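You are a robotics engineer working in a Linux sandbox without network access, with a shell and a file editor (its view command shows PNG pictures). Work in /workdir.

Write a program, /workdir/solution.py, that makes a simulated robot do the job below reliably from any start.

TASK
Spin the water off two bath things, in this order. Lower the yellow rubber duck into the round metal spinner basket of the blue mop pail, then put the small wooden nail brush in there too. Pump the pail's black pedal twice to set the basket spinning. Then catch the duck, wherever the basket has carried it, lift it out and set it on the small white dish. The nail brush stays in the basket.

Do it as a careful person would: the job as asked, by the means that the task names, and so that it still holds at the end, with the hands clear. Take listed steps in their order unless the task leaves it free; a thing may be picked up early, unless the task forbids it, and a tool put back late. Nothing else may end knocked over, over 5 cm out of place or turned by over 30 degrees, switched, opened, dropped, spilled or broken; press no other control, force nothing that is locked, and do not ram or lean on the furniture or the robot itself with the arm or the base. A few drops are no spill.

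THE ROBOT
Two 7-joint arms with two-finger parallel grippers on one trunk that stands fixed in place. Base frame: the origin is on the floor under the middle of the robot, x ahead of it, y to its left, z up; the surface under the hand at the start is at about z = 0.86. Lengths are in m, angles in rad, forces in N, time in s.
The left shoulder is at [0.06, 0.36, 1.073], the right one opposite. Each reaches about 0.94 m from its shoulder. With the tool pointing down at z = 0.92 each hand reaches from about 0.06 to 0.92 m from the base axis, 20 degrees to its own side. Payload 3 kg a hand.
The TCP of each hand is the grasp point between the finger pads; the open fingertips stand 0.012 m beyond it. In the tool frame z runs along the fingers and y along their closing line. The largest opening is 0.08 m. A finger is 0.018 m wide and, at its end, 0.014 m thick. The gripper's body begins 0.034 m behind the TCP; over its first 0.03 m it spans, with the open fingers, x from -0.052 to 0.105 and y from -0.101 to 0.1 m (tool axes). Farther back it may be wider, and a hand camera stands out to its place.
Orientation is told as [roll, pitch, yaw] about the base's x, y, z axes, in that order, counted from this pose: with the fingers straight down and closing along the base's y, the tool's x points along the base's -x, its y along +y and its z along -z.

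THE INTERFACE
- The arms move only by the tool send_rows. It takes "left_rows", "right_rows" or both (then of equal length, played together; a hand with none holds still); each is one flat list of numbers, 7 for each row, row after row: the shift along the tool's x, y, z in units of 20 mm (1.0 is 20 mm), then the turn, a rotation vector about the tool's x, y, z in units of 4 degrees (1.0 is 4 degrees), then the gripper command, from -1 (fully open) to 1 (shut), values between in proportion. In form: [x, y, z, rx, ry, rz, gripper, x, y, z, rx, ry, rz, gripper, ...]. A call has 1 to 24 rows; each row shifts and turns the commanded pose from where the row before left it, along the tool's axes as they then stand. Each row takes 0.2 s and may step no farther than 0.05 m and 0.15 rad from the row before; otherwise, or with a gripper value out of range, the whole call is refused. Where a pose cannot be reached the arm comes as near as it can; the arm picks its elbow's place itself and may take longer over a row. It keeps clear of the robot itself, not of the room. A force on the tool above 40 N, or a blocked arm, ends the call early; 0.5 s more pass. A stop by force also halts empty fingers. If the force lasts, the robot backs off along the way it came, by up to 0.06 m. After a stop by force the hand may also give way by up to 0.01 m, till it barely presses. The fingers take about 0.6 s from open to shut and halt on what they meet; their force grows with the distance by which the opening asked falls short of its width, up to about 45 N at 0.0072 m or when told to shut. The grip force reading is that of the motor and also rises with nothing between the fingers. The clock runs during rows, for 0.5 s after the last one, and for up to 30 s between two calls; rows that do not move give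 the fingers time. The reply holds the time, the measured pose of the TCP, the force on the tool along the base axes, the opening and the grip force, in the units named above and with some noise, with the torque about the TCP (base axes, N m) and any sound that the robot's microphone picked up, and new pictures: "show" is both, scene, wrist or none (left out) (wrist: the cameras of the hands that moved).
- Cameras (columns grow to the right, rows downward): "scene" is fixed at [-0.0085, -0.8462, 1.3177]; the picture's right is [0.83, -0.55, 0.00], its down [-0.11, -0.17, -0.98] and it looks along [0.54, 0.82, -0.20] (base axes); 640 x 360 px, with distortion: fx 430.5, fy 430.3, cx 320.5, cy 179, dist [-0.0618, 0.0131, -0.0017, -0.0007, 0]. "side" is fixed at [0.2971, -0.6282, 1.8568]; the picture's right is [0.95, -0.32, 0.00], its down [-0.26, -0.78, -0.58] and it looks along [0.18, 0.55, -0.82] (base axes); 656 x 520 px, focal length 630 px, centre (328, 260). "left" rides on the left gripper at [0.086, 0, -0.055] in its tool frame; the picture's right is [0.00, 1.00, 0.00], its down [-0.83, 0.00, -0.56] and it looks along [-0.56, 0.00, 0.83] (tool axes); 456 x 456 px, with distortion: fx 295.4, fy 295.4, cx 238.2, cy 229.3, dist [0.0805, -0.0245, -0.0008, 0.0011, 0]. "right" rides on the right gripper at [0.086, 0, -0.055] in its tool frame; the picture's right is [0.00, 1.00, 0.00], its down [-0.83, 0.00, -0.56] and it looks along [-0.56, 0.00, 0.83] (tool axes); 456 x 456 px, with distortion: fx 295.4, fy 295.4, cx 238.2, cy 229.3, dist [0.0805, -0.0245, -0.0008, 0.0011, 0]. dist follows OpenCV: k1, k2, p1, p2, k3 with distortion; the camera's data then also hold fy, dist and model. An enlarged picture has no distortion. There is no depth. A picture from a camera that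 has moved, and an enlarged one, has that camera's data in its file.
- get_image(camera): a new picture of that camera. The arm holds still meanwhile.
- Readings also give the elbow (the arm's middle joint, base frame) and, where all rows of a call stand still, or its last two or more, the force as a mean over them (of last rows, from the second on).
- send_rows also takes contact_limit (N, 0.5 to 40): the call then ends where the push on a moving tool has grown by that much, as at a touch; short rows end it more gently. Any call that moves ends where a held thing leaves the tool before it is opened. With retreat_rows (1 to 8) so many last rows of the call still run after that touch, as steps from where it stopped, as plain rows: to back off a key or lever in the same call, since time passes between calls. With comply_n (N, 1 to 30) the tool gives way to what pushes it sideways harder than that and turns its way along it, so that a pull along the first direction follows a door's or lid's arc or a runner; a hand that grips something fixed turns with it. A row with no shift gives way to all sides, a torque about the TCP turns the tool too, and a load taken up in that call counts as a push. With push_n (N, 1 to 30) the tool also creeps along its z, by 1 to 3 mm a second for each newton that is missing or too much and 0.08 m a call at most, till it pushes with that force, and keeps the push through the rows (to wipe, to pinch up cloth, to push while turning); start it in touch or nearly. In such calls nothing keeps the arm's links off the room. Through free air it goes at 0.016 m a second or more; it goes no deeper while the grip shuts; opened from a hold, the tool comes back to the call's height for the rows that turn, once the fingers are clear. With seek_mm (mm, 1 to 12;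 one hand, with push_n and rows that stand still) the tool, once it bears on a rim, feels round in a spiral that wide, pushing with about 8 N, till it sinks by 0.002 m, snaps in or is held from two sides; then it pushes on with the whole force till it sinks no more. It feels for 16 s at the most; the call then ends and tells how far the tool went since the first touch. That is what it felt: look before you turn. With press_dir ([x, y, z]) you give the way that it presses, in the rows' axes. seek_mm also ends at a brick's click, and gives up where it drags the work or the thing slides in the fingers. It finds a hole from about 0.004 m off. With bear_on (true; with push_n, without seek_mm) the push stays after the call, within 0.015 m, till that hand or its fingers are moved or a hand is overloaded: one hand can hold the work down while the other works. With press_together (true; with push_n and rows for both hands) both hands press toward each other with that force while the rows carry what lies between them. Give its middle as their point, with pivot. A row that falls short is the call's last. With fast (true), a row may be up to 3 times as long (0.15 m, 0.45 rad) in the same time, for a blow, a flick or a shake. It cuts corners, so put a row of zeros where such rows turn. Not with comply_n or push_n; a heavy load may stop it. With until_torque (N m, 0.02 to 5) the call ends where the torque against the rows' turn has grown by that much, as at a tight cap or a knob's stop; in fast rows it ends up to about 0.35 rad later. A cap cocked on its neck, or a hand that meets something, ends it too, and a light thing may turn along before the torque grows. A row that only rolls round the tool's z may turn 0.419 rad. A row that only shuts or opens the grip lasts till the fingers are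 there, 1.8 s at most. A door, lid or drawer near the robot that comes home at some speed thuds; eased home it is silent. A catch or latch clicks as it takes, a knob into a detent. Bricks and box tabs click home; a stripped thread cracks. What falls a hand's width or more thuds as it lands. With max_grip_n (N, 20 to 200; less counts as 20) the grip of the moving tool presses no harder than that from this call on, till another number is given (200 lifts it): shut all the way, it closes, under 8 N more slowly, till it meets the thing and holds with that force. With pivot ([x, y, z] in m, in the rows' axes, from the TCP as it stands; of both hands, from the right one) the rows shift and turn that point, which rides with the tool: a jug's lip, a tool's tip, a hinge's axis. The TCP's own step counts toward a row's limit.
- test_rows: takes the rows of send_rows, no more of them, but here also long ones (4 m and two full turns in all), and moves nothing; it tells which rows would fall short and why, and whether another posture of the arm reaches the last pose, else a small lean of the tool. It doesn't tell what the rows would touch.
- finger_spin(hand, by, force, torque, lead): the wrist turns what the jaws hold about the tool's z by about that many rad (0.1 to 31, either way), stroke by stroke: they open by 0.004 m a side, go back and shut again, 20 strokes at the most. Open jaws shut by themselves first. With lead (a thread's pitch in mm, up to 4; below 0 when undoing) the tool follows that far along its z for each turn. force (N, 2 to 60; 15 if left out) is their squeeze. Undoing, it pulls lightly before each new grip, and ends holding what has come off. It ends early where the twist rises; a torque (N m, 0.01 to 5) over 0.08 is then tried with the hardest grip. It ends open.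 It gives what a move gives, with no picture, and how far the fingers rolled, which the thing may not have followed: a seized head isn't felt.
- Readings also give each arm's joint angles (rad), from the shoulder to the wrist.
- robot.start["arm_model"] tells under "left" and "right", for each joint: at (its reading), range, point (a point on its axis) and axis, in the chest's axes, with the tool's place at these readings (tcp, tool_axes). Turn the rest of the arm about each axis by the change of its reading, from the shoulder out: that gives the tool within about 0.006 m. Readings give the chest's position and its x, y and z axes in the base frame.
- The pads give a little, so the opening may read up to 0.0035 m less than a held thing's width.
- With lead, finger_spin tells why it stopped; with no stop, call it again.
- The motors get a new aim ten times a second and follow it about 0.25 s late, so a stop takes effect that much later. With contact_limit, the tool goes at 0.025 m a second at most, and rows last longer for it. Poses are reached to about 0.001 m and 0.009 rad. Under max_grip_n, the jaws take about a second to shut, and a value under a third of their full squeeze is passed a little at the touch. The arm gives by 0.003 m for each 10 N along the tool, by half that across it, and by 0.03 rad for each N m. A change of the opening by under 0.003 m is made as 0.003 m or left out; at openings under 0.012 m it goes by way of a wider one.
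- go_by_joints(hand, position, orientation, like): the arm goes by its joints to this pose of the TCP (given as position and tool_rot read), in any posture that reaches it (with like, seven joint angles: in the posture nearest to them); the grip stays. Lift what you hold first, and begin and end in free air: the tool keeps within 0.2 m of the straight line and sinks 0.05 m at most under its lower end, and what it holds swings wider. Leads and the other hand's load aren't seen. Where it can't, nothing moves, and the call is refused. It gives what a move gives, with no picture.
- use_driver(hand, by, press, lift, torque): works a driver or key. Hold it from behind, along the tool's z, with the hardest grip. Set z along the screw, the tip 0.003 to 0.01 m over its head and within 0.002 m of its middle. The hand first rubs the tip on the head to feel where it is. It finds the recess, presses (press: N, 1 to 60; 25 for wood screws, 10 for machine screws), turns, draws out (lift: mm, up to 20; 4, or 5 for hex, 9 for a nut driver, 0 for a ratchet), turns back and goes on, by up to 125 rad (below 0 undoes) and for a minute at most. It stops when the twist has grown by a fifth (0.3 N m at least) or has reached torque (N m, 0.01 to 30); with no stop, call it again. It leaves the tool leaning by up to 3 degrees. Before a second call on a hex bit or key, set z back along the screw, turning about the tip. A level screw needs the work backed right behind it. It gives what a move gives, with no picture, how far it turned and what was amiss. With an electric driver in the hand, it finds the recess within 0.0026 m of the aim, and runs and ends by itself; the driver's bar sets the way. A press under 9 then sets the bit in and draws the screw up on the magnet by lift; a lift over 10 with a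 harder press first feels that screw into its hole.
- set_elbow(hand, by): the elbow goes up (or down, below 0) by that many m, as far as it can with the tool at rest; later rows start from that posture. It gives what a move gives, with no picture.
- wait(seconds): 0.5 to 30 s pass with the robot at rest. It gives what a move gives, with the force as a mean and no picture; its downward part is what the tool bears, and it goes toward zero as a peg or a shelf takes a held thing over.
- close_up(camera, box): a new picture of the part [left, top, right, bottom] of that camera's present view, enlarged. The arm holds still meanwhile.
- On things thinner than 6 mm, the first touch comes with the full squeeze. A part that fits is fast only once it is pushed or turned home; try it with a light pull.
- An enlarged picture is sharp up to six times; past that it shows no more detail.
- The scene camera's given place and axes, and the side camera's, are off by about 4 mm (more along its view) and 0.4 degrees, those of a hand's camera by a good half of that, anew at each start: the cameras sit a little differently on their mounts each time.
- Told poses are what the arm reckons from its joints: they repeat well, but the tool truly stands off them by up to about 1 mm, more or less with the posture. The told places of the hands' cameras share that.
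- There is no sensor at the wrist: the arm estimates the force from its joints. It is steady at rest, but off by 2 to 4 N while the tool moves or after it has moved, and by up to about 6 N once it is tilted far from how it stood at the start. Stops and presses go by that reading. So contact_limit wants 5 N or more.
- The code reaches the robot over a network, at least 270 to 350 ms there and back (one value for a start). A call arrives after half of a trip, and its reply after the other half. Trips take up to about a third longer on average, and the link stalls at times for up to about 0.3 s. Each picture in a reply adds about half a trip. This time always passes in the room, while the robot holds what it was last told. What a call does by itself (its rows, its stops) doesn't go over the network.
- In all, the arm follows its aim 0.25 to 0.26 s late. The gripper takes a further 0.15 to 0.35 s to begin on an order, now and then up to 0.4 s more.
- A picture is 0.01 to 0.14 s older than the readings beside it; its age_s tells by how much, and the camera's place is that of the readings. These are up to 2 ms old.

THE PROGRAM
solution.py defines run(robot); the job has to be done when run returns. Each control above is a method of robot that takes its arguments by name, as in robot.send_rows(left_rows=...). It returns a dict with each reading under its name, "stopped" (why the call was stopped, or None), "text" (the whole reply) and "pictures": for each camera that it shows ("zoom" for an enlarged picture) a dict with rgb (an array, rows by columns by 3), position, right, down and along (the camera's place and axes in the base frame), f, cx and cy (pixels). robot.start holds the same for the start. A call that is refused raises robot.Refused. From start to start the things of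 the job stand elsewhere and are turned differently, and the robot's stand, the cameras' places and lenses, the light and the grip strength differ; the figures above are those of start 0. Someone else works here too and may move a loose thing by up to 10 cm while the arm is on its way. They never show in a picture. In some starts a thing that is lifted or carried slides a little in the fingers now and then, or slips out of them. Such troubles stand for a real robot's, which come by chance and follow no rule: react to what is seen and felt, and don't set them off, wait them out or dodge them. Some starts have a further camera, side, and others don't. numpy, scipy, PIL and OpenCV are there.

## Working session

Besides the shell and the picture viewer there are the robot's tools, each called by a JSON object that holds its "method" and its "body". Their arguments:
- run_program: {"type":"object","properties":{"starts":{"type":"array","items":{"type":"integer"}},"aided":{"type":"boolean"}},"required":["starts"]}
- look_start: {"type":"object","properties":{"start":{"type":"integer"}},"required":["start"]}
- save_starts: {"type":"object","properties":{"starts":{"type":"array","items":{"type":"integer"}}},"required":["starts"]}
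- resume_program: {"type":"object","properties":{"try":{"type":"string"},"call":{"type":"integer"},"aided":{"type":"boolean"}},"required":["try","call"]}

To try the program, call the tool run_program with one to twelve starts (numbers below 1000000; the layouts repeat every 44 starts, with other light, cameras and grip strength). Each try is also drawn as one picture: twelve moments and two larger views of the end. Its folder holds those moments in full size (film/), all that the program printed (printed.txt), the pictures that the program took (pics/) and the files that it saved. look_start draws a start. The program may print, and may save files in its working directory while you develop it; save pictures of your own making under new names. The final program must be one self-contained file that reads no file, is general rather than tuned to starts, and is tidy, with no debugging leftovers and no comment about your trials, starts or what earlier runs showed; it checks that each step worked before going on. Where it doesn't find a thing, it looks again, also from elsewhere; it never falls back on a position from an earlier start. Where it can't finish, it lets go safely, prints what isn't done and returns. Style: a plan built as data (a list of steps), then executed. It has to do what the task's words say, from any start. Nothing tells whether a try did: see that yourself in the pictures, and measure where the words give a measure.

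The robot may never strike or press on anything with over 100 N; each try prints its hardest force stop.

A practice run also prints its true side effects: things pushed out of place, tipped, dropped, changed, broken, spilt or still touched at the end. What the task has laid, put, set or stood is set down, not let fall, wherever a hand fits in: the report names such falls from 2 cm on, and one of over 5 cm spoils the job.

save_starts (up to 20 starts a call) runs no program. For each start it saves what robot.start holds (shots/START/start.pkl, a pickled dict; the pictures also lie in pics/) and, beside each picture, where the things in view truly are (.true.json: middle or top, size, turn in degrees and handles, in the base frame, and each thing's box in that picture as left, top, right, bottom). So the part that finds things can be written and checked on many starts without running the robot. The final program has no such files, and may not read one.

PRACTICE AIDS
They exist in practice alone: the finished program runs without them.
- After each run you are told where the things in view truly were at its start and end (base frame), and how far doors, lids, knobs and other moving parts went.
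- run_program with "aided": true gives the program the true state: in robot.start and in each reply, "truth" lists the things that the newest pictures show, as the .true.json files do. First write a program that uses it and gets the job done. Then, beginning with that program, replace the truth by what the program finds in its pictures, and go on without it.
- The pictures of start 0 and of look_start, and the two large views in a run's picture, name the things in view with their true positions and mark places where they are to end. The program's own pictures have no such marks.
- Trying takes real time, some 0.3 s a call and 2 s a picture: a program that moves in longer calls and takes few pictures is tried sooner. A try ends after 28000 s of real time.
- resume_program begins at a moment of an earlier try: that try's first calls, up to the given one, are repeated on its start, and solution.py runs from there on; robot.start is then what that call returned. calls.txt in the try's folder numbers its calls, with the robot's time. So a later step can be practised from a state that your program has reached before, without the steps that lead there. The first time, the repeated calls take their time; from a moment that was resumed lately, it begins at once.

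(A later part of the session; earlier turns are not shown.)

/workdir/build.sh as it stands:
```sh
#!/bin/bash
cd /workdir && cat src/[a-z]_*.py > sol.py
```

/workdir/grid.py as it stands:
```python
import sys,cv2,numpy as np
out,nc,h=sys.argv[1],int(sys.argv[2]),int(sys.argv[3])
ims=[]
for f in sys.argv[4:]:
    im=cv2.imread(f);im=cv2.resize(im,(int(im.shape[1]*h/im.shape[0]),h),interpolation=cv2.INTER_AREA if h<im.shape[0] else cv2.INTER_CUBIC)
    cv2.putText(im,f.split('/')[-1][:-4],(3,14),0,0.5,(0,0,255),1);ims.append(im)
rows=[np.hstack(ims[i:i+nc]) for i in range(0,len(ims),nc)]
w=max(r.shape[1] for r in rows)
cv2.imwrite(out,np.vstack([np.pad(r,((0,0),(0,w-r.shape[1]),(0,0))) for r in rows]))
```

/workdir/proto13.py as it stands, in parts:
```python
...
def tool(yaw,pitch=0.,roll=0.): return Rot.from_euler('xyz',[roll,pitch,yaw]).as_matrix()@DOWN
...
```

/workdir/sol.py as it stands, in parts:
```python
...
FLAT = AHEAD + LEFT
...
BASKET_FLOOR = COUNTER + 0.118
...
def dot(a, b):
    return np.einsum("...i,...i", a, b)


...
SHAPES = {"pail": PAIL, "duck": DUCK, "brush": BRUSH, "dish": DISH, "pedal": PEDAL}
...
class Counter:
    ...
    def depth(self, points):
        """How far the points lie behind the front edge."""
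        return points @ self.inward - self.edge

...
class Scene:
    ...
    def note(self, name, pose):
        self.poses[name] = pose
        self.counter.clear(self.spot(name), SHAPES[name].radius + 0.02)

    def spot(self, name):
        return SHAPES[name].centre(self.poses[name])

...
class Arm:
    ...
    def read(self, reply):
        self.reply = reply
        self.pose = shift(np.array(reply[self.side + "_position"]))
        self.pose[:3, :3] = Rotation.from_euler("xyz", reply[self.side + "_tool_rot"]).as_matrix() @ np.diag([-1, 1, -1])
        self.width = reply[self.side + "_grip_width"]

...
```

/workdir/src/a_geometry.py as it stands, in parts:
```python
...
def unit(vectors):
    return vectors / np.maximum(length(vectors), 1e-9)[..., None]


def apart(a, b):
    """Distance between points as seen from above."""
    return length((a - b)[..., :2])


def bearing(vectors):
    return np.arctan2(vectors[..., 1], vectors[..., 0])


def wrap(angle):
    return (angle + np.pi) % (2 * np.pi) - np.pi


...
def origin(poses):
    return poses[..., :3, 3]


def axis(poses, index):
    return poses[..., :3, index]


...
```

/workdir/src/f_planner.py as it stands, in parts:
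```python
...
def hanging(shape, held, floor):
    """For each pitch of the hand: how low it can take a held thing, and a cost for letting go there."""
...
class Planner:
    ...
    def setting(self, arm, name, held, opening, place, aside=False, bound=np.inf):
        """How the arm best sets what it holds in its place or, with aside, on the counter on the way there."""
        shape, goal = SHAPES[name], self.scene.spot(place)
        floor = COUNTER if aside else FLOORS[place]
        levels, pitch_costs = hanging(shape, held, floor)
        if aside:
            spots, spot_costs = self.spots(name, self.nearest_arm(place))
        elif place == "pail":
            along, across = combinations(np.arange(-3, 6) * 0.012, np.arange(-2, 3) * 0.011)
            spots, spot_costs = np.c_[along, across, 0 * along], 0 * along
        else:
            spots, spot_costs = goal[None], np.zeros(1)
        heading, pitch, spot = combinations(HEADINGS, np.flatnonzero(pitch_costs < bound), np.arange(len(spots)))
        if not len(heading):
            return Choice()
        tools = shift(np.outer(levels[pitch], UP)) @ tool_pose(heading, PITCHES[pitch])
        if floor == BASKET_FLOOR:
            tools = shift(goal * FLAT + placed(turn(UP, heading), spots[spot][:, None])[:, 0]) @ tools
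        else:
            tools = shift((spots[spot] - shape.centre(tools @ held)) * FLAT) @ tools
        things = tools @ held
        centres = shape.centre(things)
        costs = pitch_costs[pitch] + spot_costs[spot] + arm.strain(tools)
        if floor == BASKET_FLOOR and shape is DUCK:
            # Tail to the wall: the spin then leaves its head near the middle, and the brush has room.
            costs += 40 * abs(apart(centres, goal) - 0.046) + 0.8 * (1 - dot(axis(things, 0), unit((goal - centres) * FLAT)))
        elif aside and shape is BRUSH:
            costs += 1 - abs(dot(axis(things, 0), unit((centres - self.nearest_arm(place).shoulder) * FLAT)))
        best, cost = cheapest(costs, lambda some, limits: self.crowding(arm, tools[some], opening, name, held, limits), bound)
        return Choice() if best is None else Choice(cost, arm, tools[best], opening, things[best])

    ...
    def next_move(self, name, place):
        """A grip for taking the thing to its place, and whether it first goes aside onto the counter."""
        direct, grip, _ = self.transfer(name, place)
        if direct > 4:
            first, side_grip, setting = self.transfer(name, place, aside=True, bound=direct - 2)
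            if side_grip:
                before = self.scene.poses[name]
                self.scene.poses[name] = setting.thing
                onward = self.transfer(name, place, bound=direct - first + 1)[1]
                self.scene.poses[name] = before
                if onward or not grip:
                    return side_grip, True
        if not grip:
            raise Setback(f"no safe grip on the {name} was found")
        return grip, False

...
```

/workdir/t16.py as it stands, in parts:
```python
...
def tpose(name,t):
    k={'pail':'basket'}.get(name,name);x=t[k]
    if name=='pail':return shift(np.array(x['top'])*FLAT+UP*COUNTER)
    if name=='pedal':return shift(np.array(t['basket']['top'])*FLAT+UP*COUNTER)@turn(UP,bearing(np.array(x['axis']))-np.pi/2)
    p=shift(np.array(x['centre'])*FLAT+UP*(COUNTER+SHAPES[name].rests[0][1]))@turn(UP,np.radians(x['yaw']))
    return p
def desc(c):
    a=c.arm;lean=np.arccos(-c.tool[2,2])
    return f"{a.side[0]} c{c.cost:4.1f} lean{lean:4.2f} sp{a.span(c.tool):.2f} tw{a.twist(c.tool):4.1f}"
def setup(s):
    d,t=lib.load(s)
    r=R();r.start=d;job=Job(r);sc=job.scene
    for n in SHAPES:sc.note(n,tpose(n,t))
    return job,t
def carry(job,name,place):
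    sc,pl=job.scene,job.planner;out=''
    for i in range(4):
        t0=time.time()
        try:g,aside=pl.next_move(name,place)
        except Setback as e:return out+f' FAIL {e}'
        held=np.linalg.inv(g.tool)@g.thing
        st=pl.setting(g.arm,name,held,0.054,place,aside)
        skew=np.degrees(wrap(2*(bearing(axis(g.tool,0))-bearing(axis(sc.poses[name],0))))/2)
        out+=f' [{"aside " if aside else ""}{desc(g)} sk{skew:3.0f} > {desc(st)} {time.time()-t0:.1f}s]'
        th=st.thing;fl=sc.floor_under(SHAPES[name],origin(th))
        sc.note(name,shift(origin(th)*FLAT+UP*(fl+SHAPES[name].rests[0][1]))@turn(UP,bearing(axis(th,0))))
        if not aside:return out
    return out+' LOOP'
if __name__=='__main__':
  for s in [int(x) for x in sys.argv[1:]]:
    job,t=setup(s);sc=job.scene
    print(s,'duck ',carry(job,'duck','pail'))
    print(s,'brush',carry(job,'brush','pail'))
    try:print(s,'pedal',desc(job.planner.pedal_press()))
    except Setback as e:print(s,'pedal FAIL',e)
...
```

```bash
cd /workdir && python3 - <<'E'
p='src/f_planner.py';s=open(p).read()
s=s.replace("if direct > 4:","if direct > 3:").replace("bound=direct - first + 1)","bound=direct - first - 1)")
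open(p,'w').write(s)
p='t16.py';s=open(p).read()
s=s.replace("    for n in SHAPES:sc.note(n,tpose(n,t))\n","""    for n in SHAPES:sc.note(n,tpose(n,t))
    c=sc.counter;c.inward=np.array(t['pedal']['axis'],float);c.edge=sc.spot('pail')@c.inward-0.14
    c.revise=lambda:None;dd=c.depth(c.cells);c.levels[:]=np.where((dd>0)&(dd<0.31),0,9);c.field=None
""").replace("np.arccos(-c.tool[2,2])","np.arccos(min(1,-c.tool[2,2]))")
open(p,'w').write(s)
E
./build.sh; export OMP_NUM_THREADS=1 OPENBLAS_NUM_THREADS=1; (timeout 560 python3 -u t16.py $(seq 0 21) >/tmp/a.txt 2>&1 & timeout 560 python3 -u t16.py $(seq 22 43) >/tmp/b.txt 2>&1; wait); cat /tmp/a.txt /tmp/b.txt | sed 's/lean//g'
```

```text
0 duck   [l c 0.1 0.00 sp0.44 tw-0.4 sk 30 > l c 0.6 0.00 sp0.67 tw-0.7 0.3s]
0 brush  [l c 0.3 0.30 sp0.29 tw 0.9 sk  0 > l c 4.5 0.00 sp0.65 tw 2.1 18.4s]
0 pedal r c 1.0 0.30 sp0.42 tw 1.0
0 out    [l c 0.3 0.00 sp0.67 tw-0.9 sk 15 > l c 0.0 0.00 sp0.43 tw-0.1 0.1s]
1 duck   [l c 0.1 0.00 sp0.37 tw-1.0 sk 15 > l c 0.5 0.00 sp0.67 tw-0.7 0.4s]
1 brush  [l c 0.6 0.15 sp0.38 tw 1.5 sk 15 > l c 4.2 0.30 sp0.63 tw-2.0 17.2s]
1 pedal r c 1.0 0.30 sp0.42 tw 1.0
1 out    [l c 0.5 0.00 sp0.69 tw 0.7 sk  0 > l c 0.0 0.00 sp0.45 tw 0.1 0.1s]
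2 duck   [l c 0.0 0.00 sp0.42 tw-0.1 sk 15 > l c 0.5 0.00 sp0.61 tw 0.0 0.3s]
2 brush  [l c 0.6 0.15 sp0.33 tw-0.1 sk 15 > l c 4.2 0.30 sp0.56 tw-1.3 15.9s]
2 pedal r c 1.0 0.30 sp0.40 tw 0.8
2 out    [l c 0.7 0.00 sp0.57 tw-2.4 sk 45 > l c 0.0 0.00 sp0.35 tw-0.0 0.1s]
3 duck   [l c 0.3 0.15 sp0.61 tw 2.4 sk-15 > l c 1.7 0.30 sp0.68 tw-2.2 0.3s]
3 brush  [r c 0.4 0.30 sp0.67 tw-0.8 sk -0 > r c 4.2 0.00 sp0.66 tw-2.1 3.2s]
3 pedal r c 1.0 0.30 sp0.60 tw 0.9
3 out    [aside r c 0.2 0.00 sp0.65 tw 0.3 sk-15 > r c 0.7 0.00 sp0.69 tw-0.9 0.4s] [l c 0.0 0.00 sp0.57 tw-0.9 sk 15 > l c 0.0 0.00 sp0.59 tw-0.1 0.1s]
4 duck   [l c 0.9 0.30 sp0.56 tw 0.2 sk-60 > l c 1.2 0.15 sp0.68 tw 0.1 0.2s]
4 brush  [l c 0.4 0.30 sp0.40 tw 0.1 sk  0 > l c 2.1 0.00 sp0.66 tw 2.4 0.8s]
4 pedal r c 1.0 0.30 sp0.54 tw 0.7
4 out    [l c 0.8 0.15 sp0.67 tw 0.9 sk-45 > l c 0.2 0.15 sp0.53 tw 0.1 0.1s]
5 duck   [l c 0.4 0.00 sp0.68 tw 0.6 sk-15 > l c 1.3 0.15 sp0.68 tw-2.3 0.3s]
5 brush  [aside l c 0.1 0.00 sp0.52 tw 1.2 sk  0 > l c 2.3 0.00 sp0.54 tw-1.3 5.6s] [r c 0.7 0.30 sp0.67 tw-0.4 sk 15 > r c 3.7 0.15 sp0.68 tw 0.5 3.3s]
5 pedal r c 1.0 0.30 sp0.59 tw 0.8
5 out    [l c 2.5 0.30 sp0.70 tw-2.4 sk 30 > l c 0.4 0.30 sp0.53 tw-2.0 0.1s]
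6 duck   [r c 0.0 0.00 sp0.60 tw-0.2 sk-15 > r c 0.5 0.00 sp0.64 tw 0.0 0.3s]
6 brush  [r c 2.2 0.45 sp0.62 tw-2.1 sk-45 > r c 3.7 0.00 sp0.62 tw-2.3 1.4s]
6 pedal r c 1.0 0.30 sp0.61 tw 1.0
6 out    [r c 0.7 0.15 sp0.62 tw-2.3 sk-15 > r c 1.2 0.30 sp0.69 tw-0.8 0.1s]
7 duck   [l c 0.5 0.00 sp0.47 tw 0.4 sk 30 > l c 0.5 0.00 sp0.62 tw 0.1 0.2s]
7 brush  [r c 0.6 0.15 sp0.49 tw 0.1 sk 15 > r c 4.0 0.30 sp0.39 tw-0.8 17.4s]
7 pedal r c 1.0 0.30 sp0.36 tw 0.9
7 out    [l c 0.2 0.00 sp0.60 tw-0.8 sk 15 > l c 0.0 0.00 sp0.38 tw 0.1 0.1s]
8 duck   [l c 0.5 0.00 sp0.66 tw 0.4 sk 75 > l c 1.7 0.15 sp0.68 tw-2.3 0.3s]
8 brush  [aside l c 0.1 0.00 sp0.49 tw-1.0 sk  0 > l c 2.3 0.00 sp0.54 tw-1.3 3.3s] [r c 0.3 0.30 sp0.67 tw-0.7 sk  0 > r c 2.2 0.00 sp0.67 tw-1.1 0.7s]
8 pedal r c 1.0 0.30 sp0.59 tw 0.8
8 out    [l c 2.6 0.30 sp0.69 tw-1.4 sk 60 > l c 0.4 0.30 sp0.60 tw-2.0 0.1s]
9 duck   [l c 0.2 0.00 sp0.66 tw-0.1 sk-45 > l c 2.9 0.15 sp0.70 tw-2.2 1.3s]
9 brush  [aside l c 0.0 0.00 sp0.60 tw 1.0 sk  0 > l c 1.7 0.00 sp0.56 tw-1.2 3.2s] [r c 0.3 0.30 sp0.63 tw-0.7 sk  0 > r c 2.0 0.00 sp0.64 tw-1.6 0.8s]
9 pedal r c 1.0 0.30 sp0.60 tw 0.9
9 out    [aside r c 0.6 0.00 sp0.64 tw-2.2 sk-60 > r c 0.7 0.00 sp0.69 tw-1.7 0.3s] [l c 0.0 0.00 sp0.57 tw-0.9 sk 15 > l c 0.0 0.00 sp0.59 tw 0.1 0.1s]
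10 duck   [l c 0.0 0.00 sp0.49 tw 0.9 sk-15 > l c 0.5 0.00 sp0.67 tw-0.7 0.3s]
10 brush  [r c 2.4 0.45 sp0.54 tw 0.7 sk-45 > r c 3.5 0.00 sp0.45 tw 0.9 1.8s]
10 pedal r c 1.0 0.30 sp0.42 tw 1.0
10 out    [l c 0.3 0.00 sp0.64 tw-2.3 sk  0 > l c 0.0 0.00 sp0.31 tw-0.1 0.1s]
11 duck   [l c 0.3 0.15 sp0.61 tw-2.6 sk -0 > l c 1.3 0.15 sp0.69 tw-2.3 0.4s]
11 brush  [r c 4.1 0.45 sp0.70 tw 1.1 sk-30 > r c 4.6 0.00 sp0.68 tw-0.6 6.5s]
11 pedal r c 1.0 0.30 sp0.59 tw 0.8
11 out    [l c 1.1 0.15 sp0.69 tw-2.4 sk  0 > l c 0.2 0.15 sp0.65 tw 0.1 0.1s]
12 duck   [l c 0.0 0.00 sp0.59 tw 0.1 sk-15 > l c 1.3 0.00 sp0.67 tw 0.1 0.4s]
12 brush  [l c 1.7 0.30 sp0.50 tw 0.4 sk 45 > l c 5.6 0.15 sp0.70 tw 0.3 23.8s]
12 pedal r c 1.0 0.30 sp0.54 tw 0.7
12 out    [l c 0.5 0.00 sp0.68 tw-1.0 sk 15 > l c 0.0 0.00 sp0.55 tw-0.1 0.1s]
13 duck   [l c 1.0 0.45 sp0.48 tw 1.0 sk-75 > l c 1.7 0.30 sp0.57 tw 0.7 0.2s]
13 brush  [l c 0.4 0.30 sp0.33 tw 1.2 sk  0 > l c 1.8 0.00 sp0.57 tw-1.7 1.0s]
13 pedal r c 1.0 0.30 sp0.44 tw 0.7
13 out    [l c 0.5 0.00 sp0.57 tw-1.8 sk-45 > l c 0.0 0.00 sp0.40 tw-0.0 0.1s]
14 duck   [l c 0.6 0.15 sp0.44 tw 0.6 sk 45 > l c 0.7 0.00 sp0.62 tw-0.1 0.2s]
14 brush  [l c 0.4 0.30 sp0.25 tw-0.1 sk  0 > l c 2.7 0.00 sp0.58 tw 2.4 2.5s]
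14 pedal r c 1.0 0.30 sp0.36 tw 0.9
14 out    [l c 0.4 0.00 sp0.58 tw-1.7 sk 30 > l c 0.0 0.00 sp0.27 tw-0.1 0.1s]
15 duck   [l c 0.0 0.00 sp0.52 tw-0.1 sk 15 > l c 1.3 0.15 sp0.68 tw-2.3 0.4s]
15 brush  [l c 1.5 0.00 sp0.61 tw-0.9 sk 30 > l c 5.7 0.45 sp0.69 tw-2.6 4.0s]
15 pedal r c 1.0 0.30 sp0.59 tw 0.8
15 out    [l c 1.1 0.15 sp0.69 tw-1.9 sk 15 > l c 0.2 0.15 sp0.56 tw-0.1 0.1s]
16 duck   [l c 0.0 0.00 sp0.33 tw 0.1 sk -0 > l c 0.4 0.00 sp0.54 tw-0.1 0.3s]
16 brush  [l c 0.6 0.15 sp0.29 tw 0.6 sk-15 > l c 4.3 0.30 sp0.55 tw 1.1 18.6s]
16 pedal r c 1.0 0.30 sp0.31 tw 0.8
16 out    [l c 0.3 0.00 sp0.54 tw 1.6 sk-15 > l c 0.0 0.00 sp0.33 tw 0.1 0.1s]
17 duck   [l c 1.0 0.45 sp0.36 tw-0.1 sk-45 > l c 1.4 0.30 sp0.45 tw 0.6 0.2s]
17 brush  [l c 0.4 0.30 sp0.22 tw 1.5 sk  0 > l c 2.3 0.00 sp0.45 tw-2.3 1.2s]
17 pedal l c 2.1 0.15 sp0.67 tw-2.4
17 out    [l c 0.4 0.00 sp0.45 tw-1.9 sk-45 > l c 0.0 0.00 sp0.32 tw 0.0 0.0s]
18 duck   [r c 0.3 0.00 sp0.58 tw-1.4 sk 30 > r c 1.2 0.00 sp0.39 tw-0.0 0.3s]
18 brush  [r c 1.7 0.30 sp0.53 tw-0.3 sk 45 > r c 5.3 0.15 sp0.40 tw-2.5 39.3s]
18 pedal r c 1.1 0.30 sp0.41 tw 1.1
18 out    [r c 0.3 0.00 sp0.40 tw 1.5 sk-15 > r c 0.0 0.00 sp0.63 tw 0.1 0.0s]
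19 duck   [l c 0.6 0.15 sp0.55 tw 0.4 sk-75 > l c 1.7 0.00 sp0.70 tw-2.4 0.4s]
19 brush  [aside l c 0.5 0.00 sp0.53 tw-0.1 sk 15 > l c 0.2 0.00 sp0.51 tw-1.2 2.2s] [r c 0.3 0.30 sp0.54 tw-0.8 sk  0 > r c 2.2 0.00 sp0.54 tw-2.3 1.0s]
19 pedal r c 1.0 0.30 sp0.51 tw 1.0
19 out    [r c 0.7 0.00 sp0.51 tw 2.4 sk-60 > r c 1.3 0.15 sp0.70 tw-1.2 0.0s]
20 duck   [l c 0.2 0.15 sp0.57 tw 0.2 sk-15 > l c 0.7 0.15 sp0.67 tw 0.1 0.2s]
20 brush  [l c 0.6 0.15 sp0.49 tw-0.6 sk 15 > l c 4.2 0.30 sp0.64 tw 1.9 3.6s]
20 pedal r c 1.0 0.30 sp0.54 tw 0.7
20 out    [l c 0.3 0.00 sp0.67 tw 2.6 sk-15 > l c 0.0 0.00 sp0.53 tw 0.1 0.1s]
21 duck   [l c 0.1 0.00 sp0.31 tw-2.1 sk 15 > l c 0.5 0.00 sp0.54 tw-0.1 0.3s]
21 brush  [l c 0.6 0.15 sp0.25 tw 0.1 sk 15 > l c 4.2 0.30 sp0.49 tw-1.5 17.0s]
21 pedal r c 1.0 0.30 sp0.31 tw 0.8
21 out    [l c 0.3 0.00 sp0.51 tw-2.1 sk 15 > l c 0.0 0.00 sp0.33 tw 0.0 0.1s]
22 duck   [l c 1.7 0.30 sp0.43 tw 0.4 sk 45 > l c 0.9 0.15 sp0.60 tw 0.1 0.3s]
22 brush  [r c 0.3 0.30 sp0.56 tw-0.2 sk -0 > r c 2.2 0.00 sp0.42 tw 0.0 1.3s]
22 pedal r c 1.0 0.30 sp0.36 tw 0.9
22 out    [l c 0.3 0.00 sp0.61 tw-0.2 sk 45 > l c 0.0 0.00 sp0.35 tw 0.0 0.1s]
23 duck   [l c 0.7 0.60 sp0.65 tw 0.8 sk 45 > l c 3.5 0.60 sp0.70 tw 1.6 0.7s]
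23 brush  [l c 0.7 0.15 sp0.53 tw 0.7 sk -0 > l c 2.1 0.30 sp0.69 tw-1.8 0.3s]
23 pedal r c 1.0 0.30 sp0.64 tw 0.7
23 out    [aside r c 2.7 0.30 sp0.70 tw 0.4 sk 45 > r c 2.9 0.45 sp0.70 tw-1.3 0.2s] [l c 0.0 0.00 sp0.60 tw 0.2 sk-15 > l c 0.0 0.00 sp0.58 tw 0.0 0.1s]
24 duck   [l c 0.0 0.00 sp0.34 tw-0.0 sk -0 > l c 0.4 0.00 sp0.62 tw 0.1 0.3s]
24 brush  [l c 1.0 0.15 sp0.39 tw 0.6 sk-30 > l c 4.0 0.30 sp0.62 tw 1.1 11.5s]
24 pedal r c 1.0 0.30 sp0.36 tw 0.9
24 out    [l c 0.6 0.00 sp0.58 tw-2.6 sk 30 > l c 0.0 0.00 sp0.30 tw-0.1 0.1s]
25 duck   [r c 0.3 0.15 sp0.65 tw-1.4 sk  0 > r c 1.9 0.00 sp0.45 tw-0.1 0.5s]
25 brush  [aside r c 0.0 0.00 sp0.52 tw 0.0 sk  0 > r c 0.0 0.00 sp0.47 tw-0.7 51.8s] [aside r c 0.0 0.00 sp0.42 tw-0.7 sk  0 > r c 0.0 0.00 sp0.42 tw-0.7 53.2s] [aside r c 0.0 0.00 sp0.42 tw-0.7 sk  0 > r c 0.0 0.00 sp0.42 tw-0.7 52.6s] [aside r c 0.0 0.00 sp0.42 tw-0.7 sk  0 > r c 0.0 0.00 sp0.42 tw-0.7 50.7s] LOOP
25 pedal r c 1.0 0.30 sp0.43 tw 1.0
25 out    [r c 0.3 0.00 sp0.45 tw 1.6 sk -0 > r c 0.0 0.00 sp0.62 tw 0.1 0.0s]
26 duck   [l c 0.3 0.00 sp0.62 tw 1.2 sk-30 > l c 1.2 0.00 sp0.67 tw 0.1 0.3s]
26 brush  [r c 1.7 0.30 sp0.64 tw 1.2 sk 45 > r c 5.5 0.15 sp0.65 tw-1.7 30.4s]
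26 pedal r c 1.0 0.30 sp0.54 tw 0.7
26 out    [l c 0.3 0.00 sp0.67 tw-2.1 sk 15 > l c 0.0 0.00 sp0.60 tw 0.0 0.1s]
27 duck   [l c 0.0 0.00 sp0.42 tw 0.5 sk-15 > l c 1.3 0.00 sp0.59 tw 0.1 0.5s]
27 brush  [l c 1.4 0.15 sp0.26 tw-1.0 sk-45 > l c 5.3 0.30 sp0.63 tw-0.5 41.1s]
27 pedal r c 1.0 0.30 sp0.36 tw 0.9
27 out    [l c 0.3 0.00 sp0.61 tw-0.3 sk 30 > l c 0.0 0.00 sp0.33 tw 0.0 0.1s]
28 duck   [l c 0.0 0.00 sp0.31 tw-0.4 sk 15 > l c 0.5 0.00 sp0.67 tw-0.7 0.3s]
28 brush  [l c 1.2 0.30 sp0.39 tw 1.2 sk-30 > l c 4.0 0.15 sp0.67 tw 0.3 9.5s]
28 pedal r c 1.0 0.30 sp0.42 tw 1.0
28 out    [l c 0.6 0.00 sp0.65 tw 2.4 sk-15 > l c 0.0 0.00 sp0.38 tw-0.0 0.1s]
29 duck   [l c 0.5 0.00 sp0.35 tw-0.2 sk-30 > l c 1.2 0.00 sp0.50 tw-0.1 0.5s]
29 brush  [l c 1.6 0.30 sp0.23 tw-2.4 sk 45 > l c 5.4 0.15 sp0.53 tw 0.7 34.4s]
29 pedal l c 3.4 0.15 sp0.70 tw-2.4
29 out    [l c 0.4 0.00 sp0.50 tw 2.6 sk  0 > l c 0.0 0.00 sp0.39 tw 0.1 0.1s]
30 duck   [l c 0.1 0.00 sp0.51 tw-1.8 sk 15 > l c 1.1 0.15 sp0.67 tw-2.2 0.4s]
30 brush  [r c 0.3 0.30 sp0.66 tw-0.8 sk  0 > r c 4.1 0.00 sp0.61 tw-1.1 5.7s]
30 pedal r c 1.0 0.30 sp0.55 tw 0.9
30 out    [l c 1.2 0.15 sp0.70 tw-1.4 sk 15 > l c 0.2 0.15 sp0.59 tw-0.1 0.1s]
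31 duck   [l c 1.0 0.60 sp0.59 tw-2.6 sk  0 > l c 2.0 0.45 sp0.63 tw-2.3 0.7s]
31 brush  [r c 0.4 0.30 sp0.64 tw-1.5 sk  0 > r c 2.8 0.00 sp0.67 tw-1.1 1.6s]
31 pedal r c 1.0 0.30 sp0.59 tw 0.8
31 out    [l c 2.3 0.30 sp0.70 tw-2.4 sk 30 > l c 0.4 0.30 sp0.54 tw-2.3 0.1s]
32 duck   [l c 0.0 0.00 sp0.63 tw 0.5 sk-15 > l c 1.1 0.15 sp0.67 tw-2.2 0.4s]
32 brush  [r c 0.5 0.00 sp0.67 tw-0.4 sk  0 > r c 4.6 0.45 sp0.57 tw-0.0 19.9s]
32 pedal r c 1.0 0.30 sp0.55 tw 0.9
32 out    [l c 2.0 0.30 sp0.69 tw-1.7 sk-45 > l c 0.5 0.30 sp0.54 tw-1.8 0.1s]
33 duck   [l c 0.1 0.00 sp0.47 tw 1.2 sk  0 > l c 0.4 0.00 sp0.62 tw 0.1 0.2s]
33 brush  [r c 0.6 0.15 sp0.52 tw 0.2 sk 15 > r c 4.1 0.30 sp0.39 tw-1.0 18.2s]
33 pedal r c 1.0 0.30 sp0.36 tw 0.9
33 out    [l c 0.2 0.00 sp0.61 tw-0.1 sk 15 > l c 0.0 0.00 sp0.40 tw 0.1 0.1s]
34 duck   [r c 0.4 0.00 sp0.62 tw-0.4 sk 45 > r c 0.6 0.00 sp0.62 tw-0.1 0.3s]
34 brush  [l c 0.6 0.15 sp0.63 tw 0.2 sk-15 > l c 4.3 0.30 sp0.70 tw 0.2 4.4s]
34 pedal r c 1.0 0.30 sp0.55 tw 0.9
34 out    [l c 1.5 0.15 sp0.68 tw-2.5 sk 45 > l c 0.2 0.15 sp0.59 tw 0.1 0.1s]
35 duck   [r c 3.1 0.60 sp0.58 tw 0.6 sk  0 > r c 2.0 0.45 sp0.30 tw 2.1 0.2s]
35 brush  [l c 0.5 0.30 sp0.31 tw-0.7 sk  0 > l c 2.8 0.00 sp0.61 tw 1.4 3.4s]
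35 pedal r c 1.0 0.30 sp0.36 tw 0.9
35 out    [l c 0.3 0.00 sp0.61 tw 1.7 sk  0 > l c 0.0 0.00 sp0.29 tw 0.0 0.1s]
36 duck   [l c 0.1 0.00 sp0.40 tw 1.4 sk-15 > l c 0.5 0.00 sp0.67 tw-0.5 0.2s]
36 brush  [l c 1.1 0.15 sp0.53 tw 1.9 sk 30 > l c 3.7 0.30 sp0.65 tw 1.3 3.4s]
36 pedal r c 1.0 0.30 sp0.46 tw 0.9
36 out    [r c 0.3 0.00 sp0.49 tw 1.4 sk-15 > r c 0.0 0.00 sp0.60 tw-0.0 0.1s]
37 duck   [r c 0.1 0.00 sp0.60 tw 1.2 sk-15 > r c 0.5 0.00 sp0.50 tw-0.0 0.3s]
37 brush  [l c 1.0 0.30 sp0.47 tw 1.9 sk 15 > l c 4.2 0.15 sp0.61 tw-1.5 8.6s]
37 pedal r c 1.0 0.30 sp0.40 tw 0.8
37 out    [l c 0.7 0.00 sp0.58 tw 2.4 sk-45 > l c 0.0 0.00 sp0.36 tw 0.0 0.1s]
38 duck   [l c 0.3 0.00 sp0.45 tw 0.7 sk 60 > l c 0.5 0.00 sp0.62 tw-0.1 0.2s]
38 brush  [r c 0.3 0.30 sp0.47 tw-0.8 sk  0 > r c 1.3 0.00 sp0.43 tw 0.0 0.4s]
38 pedal r c 1.0 0.30 sp0.36 tw 0.9
38 out    [l c 0.6 0.00 sp0.62 tw 1.6 sk 60 > l c 0.0 0.00 sp0.34 tw 0.1 0.0s]
39 duck   [l c 1.0 0.45 sp0.61 tw 0.9 sk-60 > l c 2.6 0.45 sp0.69 tw 0.7 0.3s]
39 brush  [l c 0.4 0.30 sp0.49 tw 0.0 sk  0 > l c 1.8 0.15 sp0.68 tw-2.5 0.3s]
39 pedal r c 1.0 0.30 sp0.55 tw 0.9
39 out    [l c 1.2 0.00 sp0.69 tw-2.1 sk-60 > l c 0.0 0.00 sp0.61 tw 0.1 0.0s]
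40 duck   [r c 0.5 0.30 sp0.54 tw-0.8 sk 15 > r c 1.2 0.30 sp0.30 tw 2.2 0.2s]
40 brush  [r c 1.0 0.15 sp0.44 tw-0.5 sk-30 > r c 3.7 0.30 sp0.38 tw-0.2 5.8s]
40 pedal r c 1.4 0.30 sp0.43 tw 1.2
40 out    [r c 0.2 0.00 sp0.38 tw 0.8 sk  0 > r c 0.0 0.00 sp0.58 tw 0.1 0.0s]
41 duck   [l c 0.1 0.00 sp0.58 tw-1.0 sk 15 > l c 0.8 0.00 sp0.68 tw-2.2 0.3s]
41 brush  [r c 0.6 0.45 sp0.68 tw-0.5 sk -0 > r c 4.6 0.00 sp0.63 tw-0.9 5.3s]
41 pedal r c 1.0 0.30 sp0.55 tw 0.8
41 out    [l c 0.6 0.00 sp0.69 tw-1.6 sk 15 > l c 0.0 0.00 sp0.58 tw-0.0 0.1s]
42 duck   [l c 0.3 0.15 sp0.63 tw 1.2 sk-15 > l c 1.7 0.30 sp0.68 tw-2.2 0.4s]
42 brush  [aside l c 0.0 0.00 sp0.51 tw-0.1 sk  0 > l c 1.7 0.00 sp0.56 tw-1.2 7.3s] [r c 0.7 0.30 sp0.63 tw-0.4 sk 15 > r c 3.7 0.15 sp0.66 tw 0.5 7.2s]
42 pedal r c 1.0 0.30 sp0.60 tw 0.9
42 out    [aside r c 0.3 0.00 sp0.63 tw-2.4 sk-15 > r c 0.7 0.00 sp0.69 tw-0.9 0.3s] [l c 0.0 0.00 sp0.57 tw-0.9 sk 15 > l c 0.1 0.00 sp0.67 tw 0.5 0.1s]
43 duck   [l c 0.0 0.00 sp0.59 tw 0.2 sk-15 > l c 1.3 0.15 sp0.68 tw-2.3 0.3s]
43 brush  [r c 0.8 0.30 sp0.60 tw 2.0 sk-15 > r c 3.7 0.15 sp0.66 tw-0.6 10.0s]
43 pedal r c 1.0 0.30 sp0.59 tw 0.8
43 out    [l c 2.1 0.30 sp0.70 tw-2.0 sk-45 > l c 0.4 0.30 sp0.47 tw-2.2 0.1s]
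```

```bash
cd /workdir && grep -h "duck \[" runs/012_start44/printed.txt runs/011_start0/printed.txt runs/015_start28/printed.txt runs/010_start0/printed.txt | cut -c1-220; ls runs/012_start44/pics | tr '\n' ' '; python3 grid.py view/a.png 3 456 runs/013_start44/pics/025_right.png runs/013_start44/pics/036_right.png $(ls runs/012_start44/pics/*_left.png | tail -1)
```

```text
   duck [0.509, -0.164, 1.016] -59.0 0 [0.978, 1.053];   brush [0.465, 0.137, 0.877] -25.0 0 [0.86, 0.894];   basket  1.7  ;   pedal  -0.0  ;
   duck [0.509, -0.164, 1.016] -59.0 0 [0.978, 1.053];   brush [0.465, 0.137, 0.877] -25.0 0 [0.86, 0.894];   basket  1.7  ;   pedal  -0.0  ;
   duck [0.569, -0.217, 1.016] 157.0 0 [0.978, 1.053];   brush [0.465, 0.137, 0.877] -25.0 0 [0.86, 0.894];   basket  1298.2  ;   pedal  -0.0  ;
   duck [0.513, -0.162, 1.016] -66.0 0 [0.978, 1.053];   brush [0.465, 0.137, 0.877] -25.0 0 [0.86, 0.894];   basket  2875.5  ;   pedal  -0.0  ;
   duck [0.56, -0.152, 1.016] -113.0 0 [0.978, 1.053];   brush [0.465, 0.137, 0.877] -25.0 0 [0.86, 0.894];   basket  4990.3  ;   pedal  -0.0  ;
   duck [0.528, -0.258, 1.016] 98.0 0 [0.978, 1.053];   brush [0.465, 0.137, 0.877] -25.0 0 [0.86, 0.894];   basket  8080.7  ;   pedal  -0.0  ;
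   duck [0.481, 0.202, 0.993] 93.0 83 [0.954, 1.031];   brush [0.451, -0.017, 0.877] -174.0 0 [0.86, 0.894];   pedal  -0.0  ;
   duck [0.48, 0.202, 0.894] 93.0 89 [0.859, 0.929];   brush [0.451, -0.017, 0.877] -174.0 0 [0.86, 0.894];   pedal  -0.0  ;
   duck [0.48, 0.203, 0.894] 93.0 90 [0.859, 0.929];   brush [0.451, -0.017, 0.877] -174.0 0 [0.86, 0.894];   pedal  -0.0  ;
   duck [0.48, 0.203, 0.894] 93.0 90 [0.859, 0.929];   brush [0.451, -0.017, 0.877] -174.0 0 [0.86, 0.894];   pedal  -0.0  ;
   duck [0.48, 0.203, 0.894] 93.0 90 [0.859, 0.929];   brush [0.451, -0.017, 0.877] -174.0 0 [0.86, 0.894];   basket  1.3  ;   pedal  -0.0  ;
   duck [0.48, 0.203, 0.894] 93.0 90 [0.859, 0.929];   brush [0.451, -0.017, 0.877] -174.0 0 [0.86, 0.894];   basket  1.3  ;   pedal  -0.0  ;
   duck [0.48, 0.203, 0.894] 93.0 90 [0.859, 0.929];   brush [0.451, -0.017, 0.877] -174.0 0 [0.86, 0.894];   basket  1.3  ;   pedal  -0.0  ;
000_left.json 000_left.png 000_right.json 000_right.png 000_scene.json 000_scene.png 000_side.json 000_side.png 005_right.json 005_right.png 006_right.json 006_right.png 019_right.json 019_right.png 025_right.json 025_right.png 037_right.json 037_right.png 042_left.json 042_left.png 047_left.json 047_left.png 048_left.json 048_left.png 049_left.json 049_left.png 052_left.json 052_left.png 056_left.json 056_left.png 057_left.json 057_left.png 058_left.json 058_left.png 061_left.json 061_left.png 063_left.json 063_left.png 064_left.json 064_left.png 066_left.json 066_left.png 069_left.json 069_left.png 071_left.json 071_left.png 072_left.json 072_left.png 073_left.json 073_left.png 077_left.json 077_left.png 
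```

View /workdir/view/a.png

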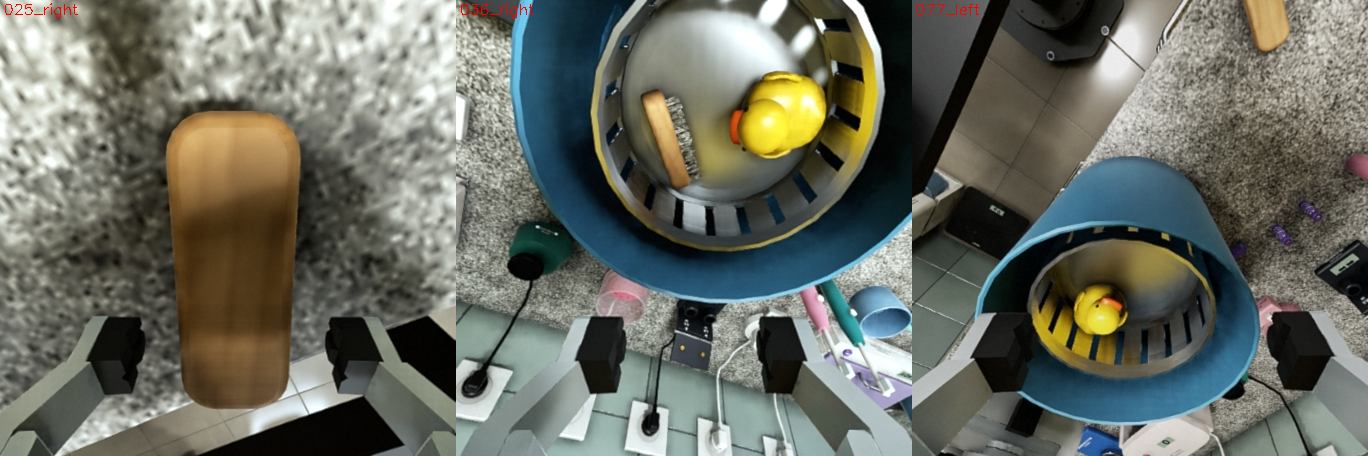

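```bash
cd /workdir && python3 - <<'E'
p='src/f_planner.py';s=open(p).read()
s=s.replace("costs += 40 * abs(apart(centres, goal) - 0.046) + 0.8 * (1 - dot(axis(things, 0), unit((goal - centres) * FLAT)))",
"costs += 110 * abs(apart(centres, goal) - 0.049) + 1.5 * (1 - dot(axis(things, 0), unit((goal - centres) * FLAT)))")
s=s.replace("np.arange(-3, 6) * 0.012, np.arange(-2, 3) * 0.011","np.arange(-4, 8) * 0.0085, np.arange(-2, 3) * 0.011")
open(p,'w').write(s)
p='t16.py';s=open(p).read()
s=s.replace("""        if not aside:return out""","""        if not aside:
            if place=='pail':
                v=sc.spot('pail')-origin(th);lv,pc=hanging(SHAPES[name],held,BASKET_FLOOR)
                out+=f" r{apart(origin(th),sc.spot('pail')):.3f} f{np.degrees(wrap(bearing(axis(th,0))-bearing(v))):.0f} fall{origin(th)[2]-origin(sc.poses[name])[2]:.3f}"
            return out""")
s=s.replace("""    try:print(s,'pedal'""","""    if os.environ.get('SHORT'):continue
    try:print(s,'pedal'""")
open(p,'w').write(s)
E
./build.sh; export SHORT=1 OMP_NUM_THREADS=1 OPENBLAS_NUM_THREADS=1; (timeout 560 python3 -u t16.py $(seq 0 21) >/tmp/a.txt 2>&1 & timeout 560 python3 -u t16.py $(seq 22 43) >/tmp/b.txt 2>&1; wait); cat /tmp/a.txt /tmp/b.txt | sed 's/lean//g;s/ tw *-\?[0-9.]*//g'
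```

```text
0 duck   [l c 0.1 0.00 sp0.44 sk 30 > l c 1.0 0.00 sp0.67 0.4s] r0.049 f-20 fall0.000
0 brush  [l c 0.3 0.30 sp0.29 sk  0 > l c 2.2 0.00 sp0.67 1.7s] r0.046 f166 fall0.016
1 duck   [l c 0.1 0.00 sp0.37 sk 15 > l c 1.1 0.00 sp0.66 0.5s] r0.044 f5 fall0.000
1 brush  [l c 0.6 0.45 sp0.33 sk  0 > l c 3.0 0.00 sp0.66 5.8s] r0.050 f180 fall0.018
2 duck   [l c 0.0 0.00 sp0.42 sk 15 > l c 1.1 0.00 sp0.61 0.4s] r0.041 f-9 fall0.000
2 brush  [l c 0.6 0.15 sp0.33 sk 15 > l c 4.0 0.30 sp0.56 18.2s] r0.031 f-60 fall0.019
3 duck   [l c 0.3 0.15 sp0.61 sk-15 > l c 2.0 0.30 sp0.68 0.3s] r0.041 f9 fall0.003
3 brush  [r c 0.5 0.45 sp0.65 sk -0 > r c 4.3 0.00 sp0.66 3.1s] r0.047 f152 fall0.018
4 duck   [l c 0.9 0.30 sp0.56 sk-60 > l c 1.6 0.30 sp0.65 0.2s] r0.045 f42 fall0.004
4 brush  [l c 0.4 0.30 sp0.40 sk  0 > l c 1.5 0.00 sp0.65 0.2s] r0.045 f-180 fall0.016
5 duck   [l c 0.4 0.00 sp0.68 sk-15 > l c 1.5 0.15 sp0.68 0.3s] r0.041 f9 fall0.003
5 brush  [l c 0.6 0.15 sp0.55 sk-15 > l c 6.9 0.45 sp0.67 8.4s] r0.049 f-151 fall0.040
6 duck   [r c 0.0 0.00 sp0.60 sk-15 > r c 1.1 0.00 sp0.64 0.4s] r0.041 f9 fall0.000
6 brush  [r c 2.2 0.45 sp0.62 sk-45 > r c 3.3 0.00 sp0.62 0.8s] r0.049 f22 fall0.019
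7 duck   [l c 0.4 0.15 sp0.44 sk 30 > l c 1.1 0.00 sp0.62 0.4s] r0.041 f-19 fall0.003
7 brush  [l c 0.4 0.30 sp0.30 sk  0 > l c 3.5 0.15 sp0.53 13.4s] r0.050 f-180 fall0.018
8 duck   [l c 0.5 0.00 sp0.66 sk 75 > l c 1.8 0.00 sp0.70 0.3s] r0.049 f-56 fall0.000
8 brush  [aside r c 0.8 0.45 sp0.69 sk  0 > r c 0.5 0.45 sp0.48 10.3s] [r c 0.3 0.30 sp0.51 sk  0 > r c 1.2 0.00 sp0.67 0.2s] r0.038 f-163 fall0.016
9 duck   [l c 0.4 0.00 sp0.66 sk 60 > l c 2.3 0.15 sp0.70 0.4s] r0.044 f-42 fall0.003
9 brush  [aside l c 0.0 0.00 sp0.60 sk  0 > l c 1.7 0.00 sp0.56 3.2s] [r c 0.3 0.30 sp0.63 sk  0 > r c 1.6 0.00 sp0.65 0.4s] r0.045 f-0 fall0.016
10 duck   [l c 0.0 0.00 sp0.49 sk-15 > l c 1.1 0.00 sp0.67 0.5s] r0.041 f9 fall0.000
10 brush  [l c 2.0 0.45 sp0.47 sk-45 > l c 3.7 0.00 sp0.67 1.9s] r0.049 f22 fall0.019
11 duck   [l c 0.3 0.15 sp0.61 sk -0 > l c 1.5 0.15 sp0.68 0.4s] r0.050 f0 fall0.001
11 brush  [r c 4.1 0.45 sp0.70 sk-30 > r c 1.9 0.00 sp0.67 2.6s] r0.047 f19 fall0.018
12 duck   [l c 0.3 0.15 sp0.56 sk 15 > l c 1.4 0.15 sp0.67 0.6s] r0.049 f-10 fall0.001
12 brush  [l c 0.5 0.30 sp0.41 sk -0 > l c 2.7 0.00 sp0.69 5.2s] r0.046 f-14 fall0.016
13 duck   [l c 1.0 0.45 sp0.48 sk-75 > l c 2.2 0.30 sp0.58 0.3s] r0.043 f54 fall0.004
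13 brush  [l c 0.4 0.30 sp0.33 sk  0 > l c 1.5 0.00 sp0.57 0.4s] r0.045 f-180 fall0.016
14 duck   [l c 0.6 0.15 sp0.44 sk 45 > l c 1.3 0.15 sp0.60 0.4s] r0.047 f-31 fall0.001
14 brush  [l c 0.4 0.30 sp0.25 sk  0 > l c 1.8 0.00 sp0.57 0.9s] r0.045 f-180 fall0.016
15 duck   [l c 0.0 0.00 sp0.52 sk 15 > l c 1.5 0.15 sp0.68 0.4s] r0.041 f-9 fall0.003
15 brush  [l c 1.5 0.00 sp0.61 sk 30 > l c 6.2 0.45 sp0.69 8.4s] r0.033 f112 fall0.022
16 duck   [l c 0.0 0.00 sp0.33 sk -0 > l c 1.0 0.00 sp0.54 0.5s] r0.042 f0 fall0.000
16 brush  [r c 0.6 0.30 sp0.49 sk  0 > r c 3.5 0.15 sp0.45 12.8s] r0.050 f0 fall0.018
17 duck   [l c 1.0 0.45 sp0.36 sk-45 > l c 1.8 0.30 sp0.45 0.3s] r0.045 f15 fall0.003
17 brush  [l c 0.4 0.30 sp0.22 sk  0 > l c 3.1 0.15 sp0.41 5.4s] r0.050 f-180 fall0.018
18 duck   [r c 0.3 0.00 sp0.58 sk 30 > r c 2.2 0.15 sp0.40 0.7s] r0.044 f-4 fall0.003
18 brush  [r c 0.5 0.45 sp0.35 sk  0 > r c 2.8 0.00 sp0.43 4.3s] r0.050 f-0 fall0.018
19 duck   [l c 0.6 0.15 sp0.55 sk-75 > l c 2.1 0.00 sp0.69 0.4s] r0.042 f53 fall0.003
19 brush  [aside l c 0.5 0.00 sp0.53 sk 15 > l c 0.2 0.00 sp0.51 2.3s] [r c 0.3 0.30 sp0.54 sk  0 > r c 1.5 0.00 sp0.54 0.5s] r0.045 f0 fall0.016
20 duck   [l c 0.2 0.15 sp0.57 sk-15 > l c 1.0 0.00 sp0.66 0.3s] r0.042 f9 fall0.003
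20 brush  [l c 0.6 0.15 sp0.49 sk 15 > l c 3.8 0.30 sp0.65 5.4s] r0.031 f-60 fall0.019
21 duck   [l c 0.1 0.00 sp0.31 sk 15 > l c 1.1 0.00 sp0.54 0.6s] r0.041 f-9 fall0.000
21 brush  [l c 0.6 0.15 sp0.25 sk 15 > l c 4.0 0.30 sp0.50 27.3s] r0.031 f-60 fall0.019
22 duck   [l c 1.4 0.45 sp0.41 sk 45 > l c 1.8 0.30 sp0.57 0.4s] r0.045 f-15 fall0.003
22 brush  [r c 0.5 0.45 sp0.54 sk -0 > r c 2.7 0.00 sp0.43 3.2s] r0.050 f0 fall0.018
23 duck   [l c 1.4 0.60 sp0.66 sk 75 > l c 3.4 0.60 sp0.70 0.7s] r0.049 f72 fall0.012
23 brush  [l c 0.3 0.30 sp0.51 sk -0 > l c 2.1 0.15 sp0.70 0.3s] r0.041 f0 fall0.018
24 duck   [l c 0.0 0.00 sp0.34 sk -0 > l c 1.0 0.00 sp0.62 0.5s] r0.042 f0 fall0.000
24 brush  [l c 1.0 0.45 sp0.34 sk-15 > l c 3.4 0.00 sp0.57 4.3s] r0.050 f16 fall0.018
25 duck   [aside r c 0.3 0.15 sp0.65 sk  0 > r c 0.2 0.15 sp0.41 1.0s] [r c 0.2 0.00 sp0.44 sk-30 > r c 1.0 0.00 sp0.48 0.3s] r0.049 f20 fall0.000
25 brush  [r c 0.7 0.15 sp0.46 sk  0 > r c 2.4 0.30 sp0.37 3.1s] r0.047 f180 fall0.018
26 duck   [l c 0.3 0.00 sp0.62 sk-30 > l c 2.3 0.15 sp0.67 0.4s] r0.044 f4 fall0.003
26 brush  [l c 0.6 0.45 sp0.40 sk  0 > l c 3.3 0.00 sp0.70 5.6s] r0.050 f180 fall0.018
27 duck   [r c 0.4 0.15 sp0.66 sk-30 > r c 1.4 0.15 sp0.46 0.5s] r0.048 f20 fall0.001
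27 brush  [l c 0.4 0.30 sp0.22 sk  0 > l c 2.2 0.00 sp0.61 1.4s] r0.046 f14 fall0.016
28 duck   [l c 0.0 0.00 sp0.31 sk 15 > l c 1.1 0.00 sp0.66 0.4s] r0.044 f5 fall0.000
28 brush  [l c 1.1 0.45 sp0.38 sk-15 > l c 3.1 0.00 sp0.66 1.9s] r0.049 f4 fall0.018
29 duck   [l c 0.5 0.00 sp0.35 sk-30 > l c 2.2 0.15 sp0.51 0.5s] r0.044 f4 fall0.003
29 brush  [l c 0.4 0.30 sp0.25 sk  0 > l c 3.2 0.15 sp0.57 3.9s] r0.050 f-180 fall0.018
30 duck   [l c 0.1 0.00 sp0.51 sk 15 > l c 1.3 0.15 sp0.67 0.3s] r0.041 f-9 fall0.003
30 brush  [r c 0.5 0.45 sp0.63 sk  0 > r c 4.2 0.00 sp0.61 7.2s] r0.047 f28 fall0.018
31 duck   [l c 1.0 0.60 sp0.59 sk  0 > l c 2.7 0.45 sp0.63 0.7s] r0.048 f0 fall0.011
31 brush  [r c 0.4 0.30 sp0.64 sk  0 > r c 2.5 0.00 sp0.67 0.9s] r0.046 f-166 fall0.016
32 duck   [l c 0.0 0.00 sp0.63 sk-15 > l c 1.3 0.15 sp0.67 0.3s] r0.041 f9 fall0.003
32 brush  [aside r c 0.1 0.00 sp0.66 sk  0 > r c 0.0 0.00 sp0.56 5.3s] [r c 0.7 0.30 sp0.45 sk 15 > r c 3.9 0.15 sp0.61 18.8s] r0.031 f-60 fall0.018
33 duck   [l c 0.1 0.00 sp0.47 sk  0 > l c 1.0 0.00 sp0.62 0.3s] r0.042 f0 fall0.000
33 brush  [l c 1.1 0.45 sp0.28 sk -0 > l c 3.1 0.00 sp0.58 19.8s] r0.049 f13 fall0.018
34 duck   [r c 0.4 0.15 sp0.60 sk-30 > r c 1.1 0.00 sp0.62 0.4s] r0.041 f19 fall0.003
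34 brush  [l c 0.3 0.30 sp0.50 sk  0 > l c 4.0 0.15 sp0.70 3.0s] r0.050 f-0 fall0.018
35 duck   [aside l c 2.5 0.60 sp0.41 sk  0 > l c 0.6 0.60 sp0.23 0.8s] [r c 0.0 0.00 sp0.62 sk-15 > r c 1.1 0.00 sp0.43 0.6s] r0.044 f-5 fall0.000
35 brush  [l c 0.5 0.30 sp0.31 sk  0 > l c 3.2 0.15 sp0.65 10.3s] r0.050 f180 fall0.018
36 duck   [l c 0.1 0.00 sp0.40 sk-15 > l c 1.1 0.00 sp0.67 0.5s] r0.041 f9 fall0.000
36 brush  [l c 1.1 0.15 sp0.53 sk 30 > l c 3.4 0.30 sp0.64 5.1s] r0.039 f142 fall0.019
37 duck   [r c 0.1 0.00 sp0.60 sk-15 > r c 1.1 0.00 sp0.50 0.6s] r0.041 f9 fall0.000
37 brush  [l c 0.9 0.30 sp0.47 sk 15 > l c 3.9 0.15 sp0.61 8.4s] r0.031 f120 fall0.018
38 duck   [l c 0.3 0.00 sp0.45 sk 60 > l c 1.1 0.00 sp0.62 0.5s] r0.044 f-42 fall0.000
38 brush  [r c 0.3 0.30 sp0.47 sk  0 > r c 1.5 0.00 sp0.43 0.7s] r0.045 f180 fall0.016
39 duck   [l c 1.0 0.45 sp0.61 sk-60 > l c 3.5 0.45 sp0.69 0.7s] r0.044 f-85 fall0.008
39 brush  [l c 0.4 0.30 sp0.49 sk  0 > l c 1.6 0.15 sp0.68 0.3s] r0.041 f0 fall0.018
40 duck   [r c 0.5 0.30 sp0.54 sk 15 > r c 1.8 0.30 sp0.29 0.5s] r0.049 f-10 fall0.004
40 brush  [r c 1.3 0.30 sp0.47 sk-30 > r c 2.1 0.00 sp0.41 2.6s] r0.022 f59 fall0.016
41 duck   [l c 0.1 0.00 sp0.58 sk 30 > l c 1.1 0.00 sp0.67 0.5s] r0.049 f-20 fall0.000
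41 brush  [r c 0.6 0.45 sp0.68 sk -0 > r c 2.0 0.00 sp0.64 1.5s] r0.050 f0 fall0.018
42 duck   [l c 0.3 0.15 sp0.63 sk-15 > l c 2.0 0.30 sp0.68 0.4s] r0.041 f9 fall0.003
42 brush  [aside l c 0.0 0.00 sp0.51 sk  0 > l c 1.7 0.00 sp0.56 5.2s] [r c 0.7 0.30 sp0.63 sk 15 > r c 3.9 0.15 sp0.66 14.2s] r0.031 f120 fall0.018
43 duck   [l c 0.0 0.00 sp0.59 sk-15 > l c 1.5 0.15 sp0.68 0.4s] r0.041 f9 fall0.003
43 brush  [r c 0.8 0.30 sp0.60 sk 15 > r c 3.9 0.15 sp0.67 19.7s] r0.031 f120 fall0.018
```

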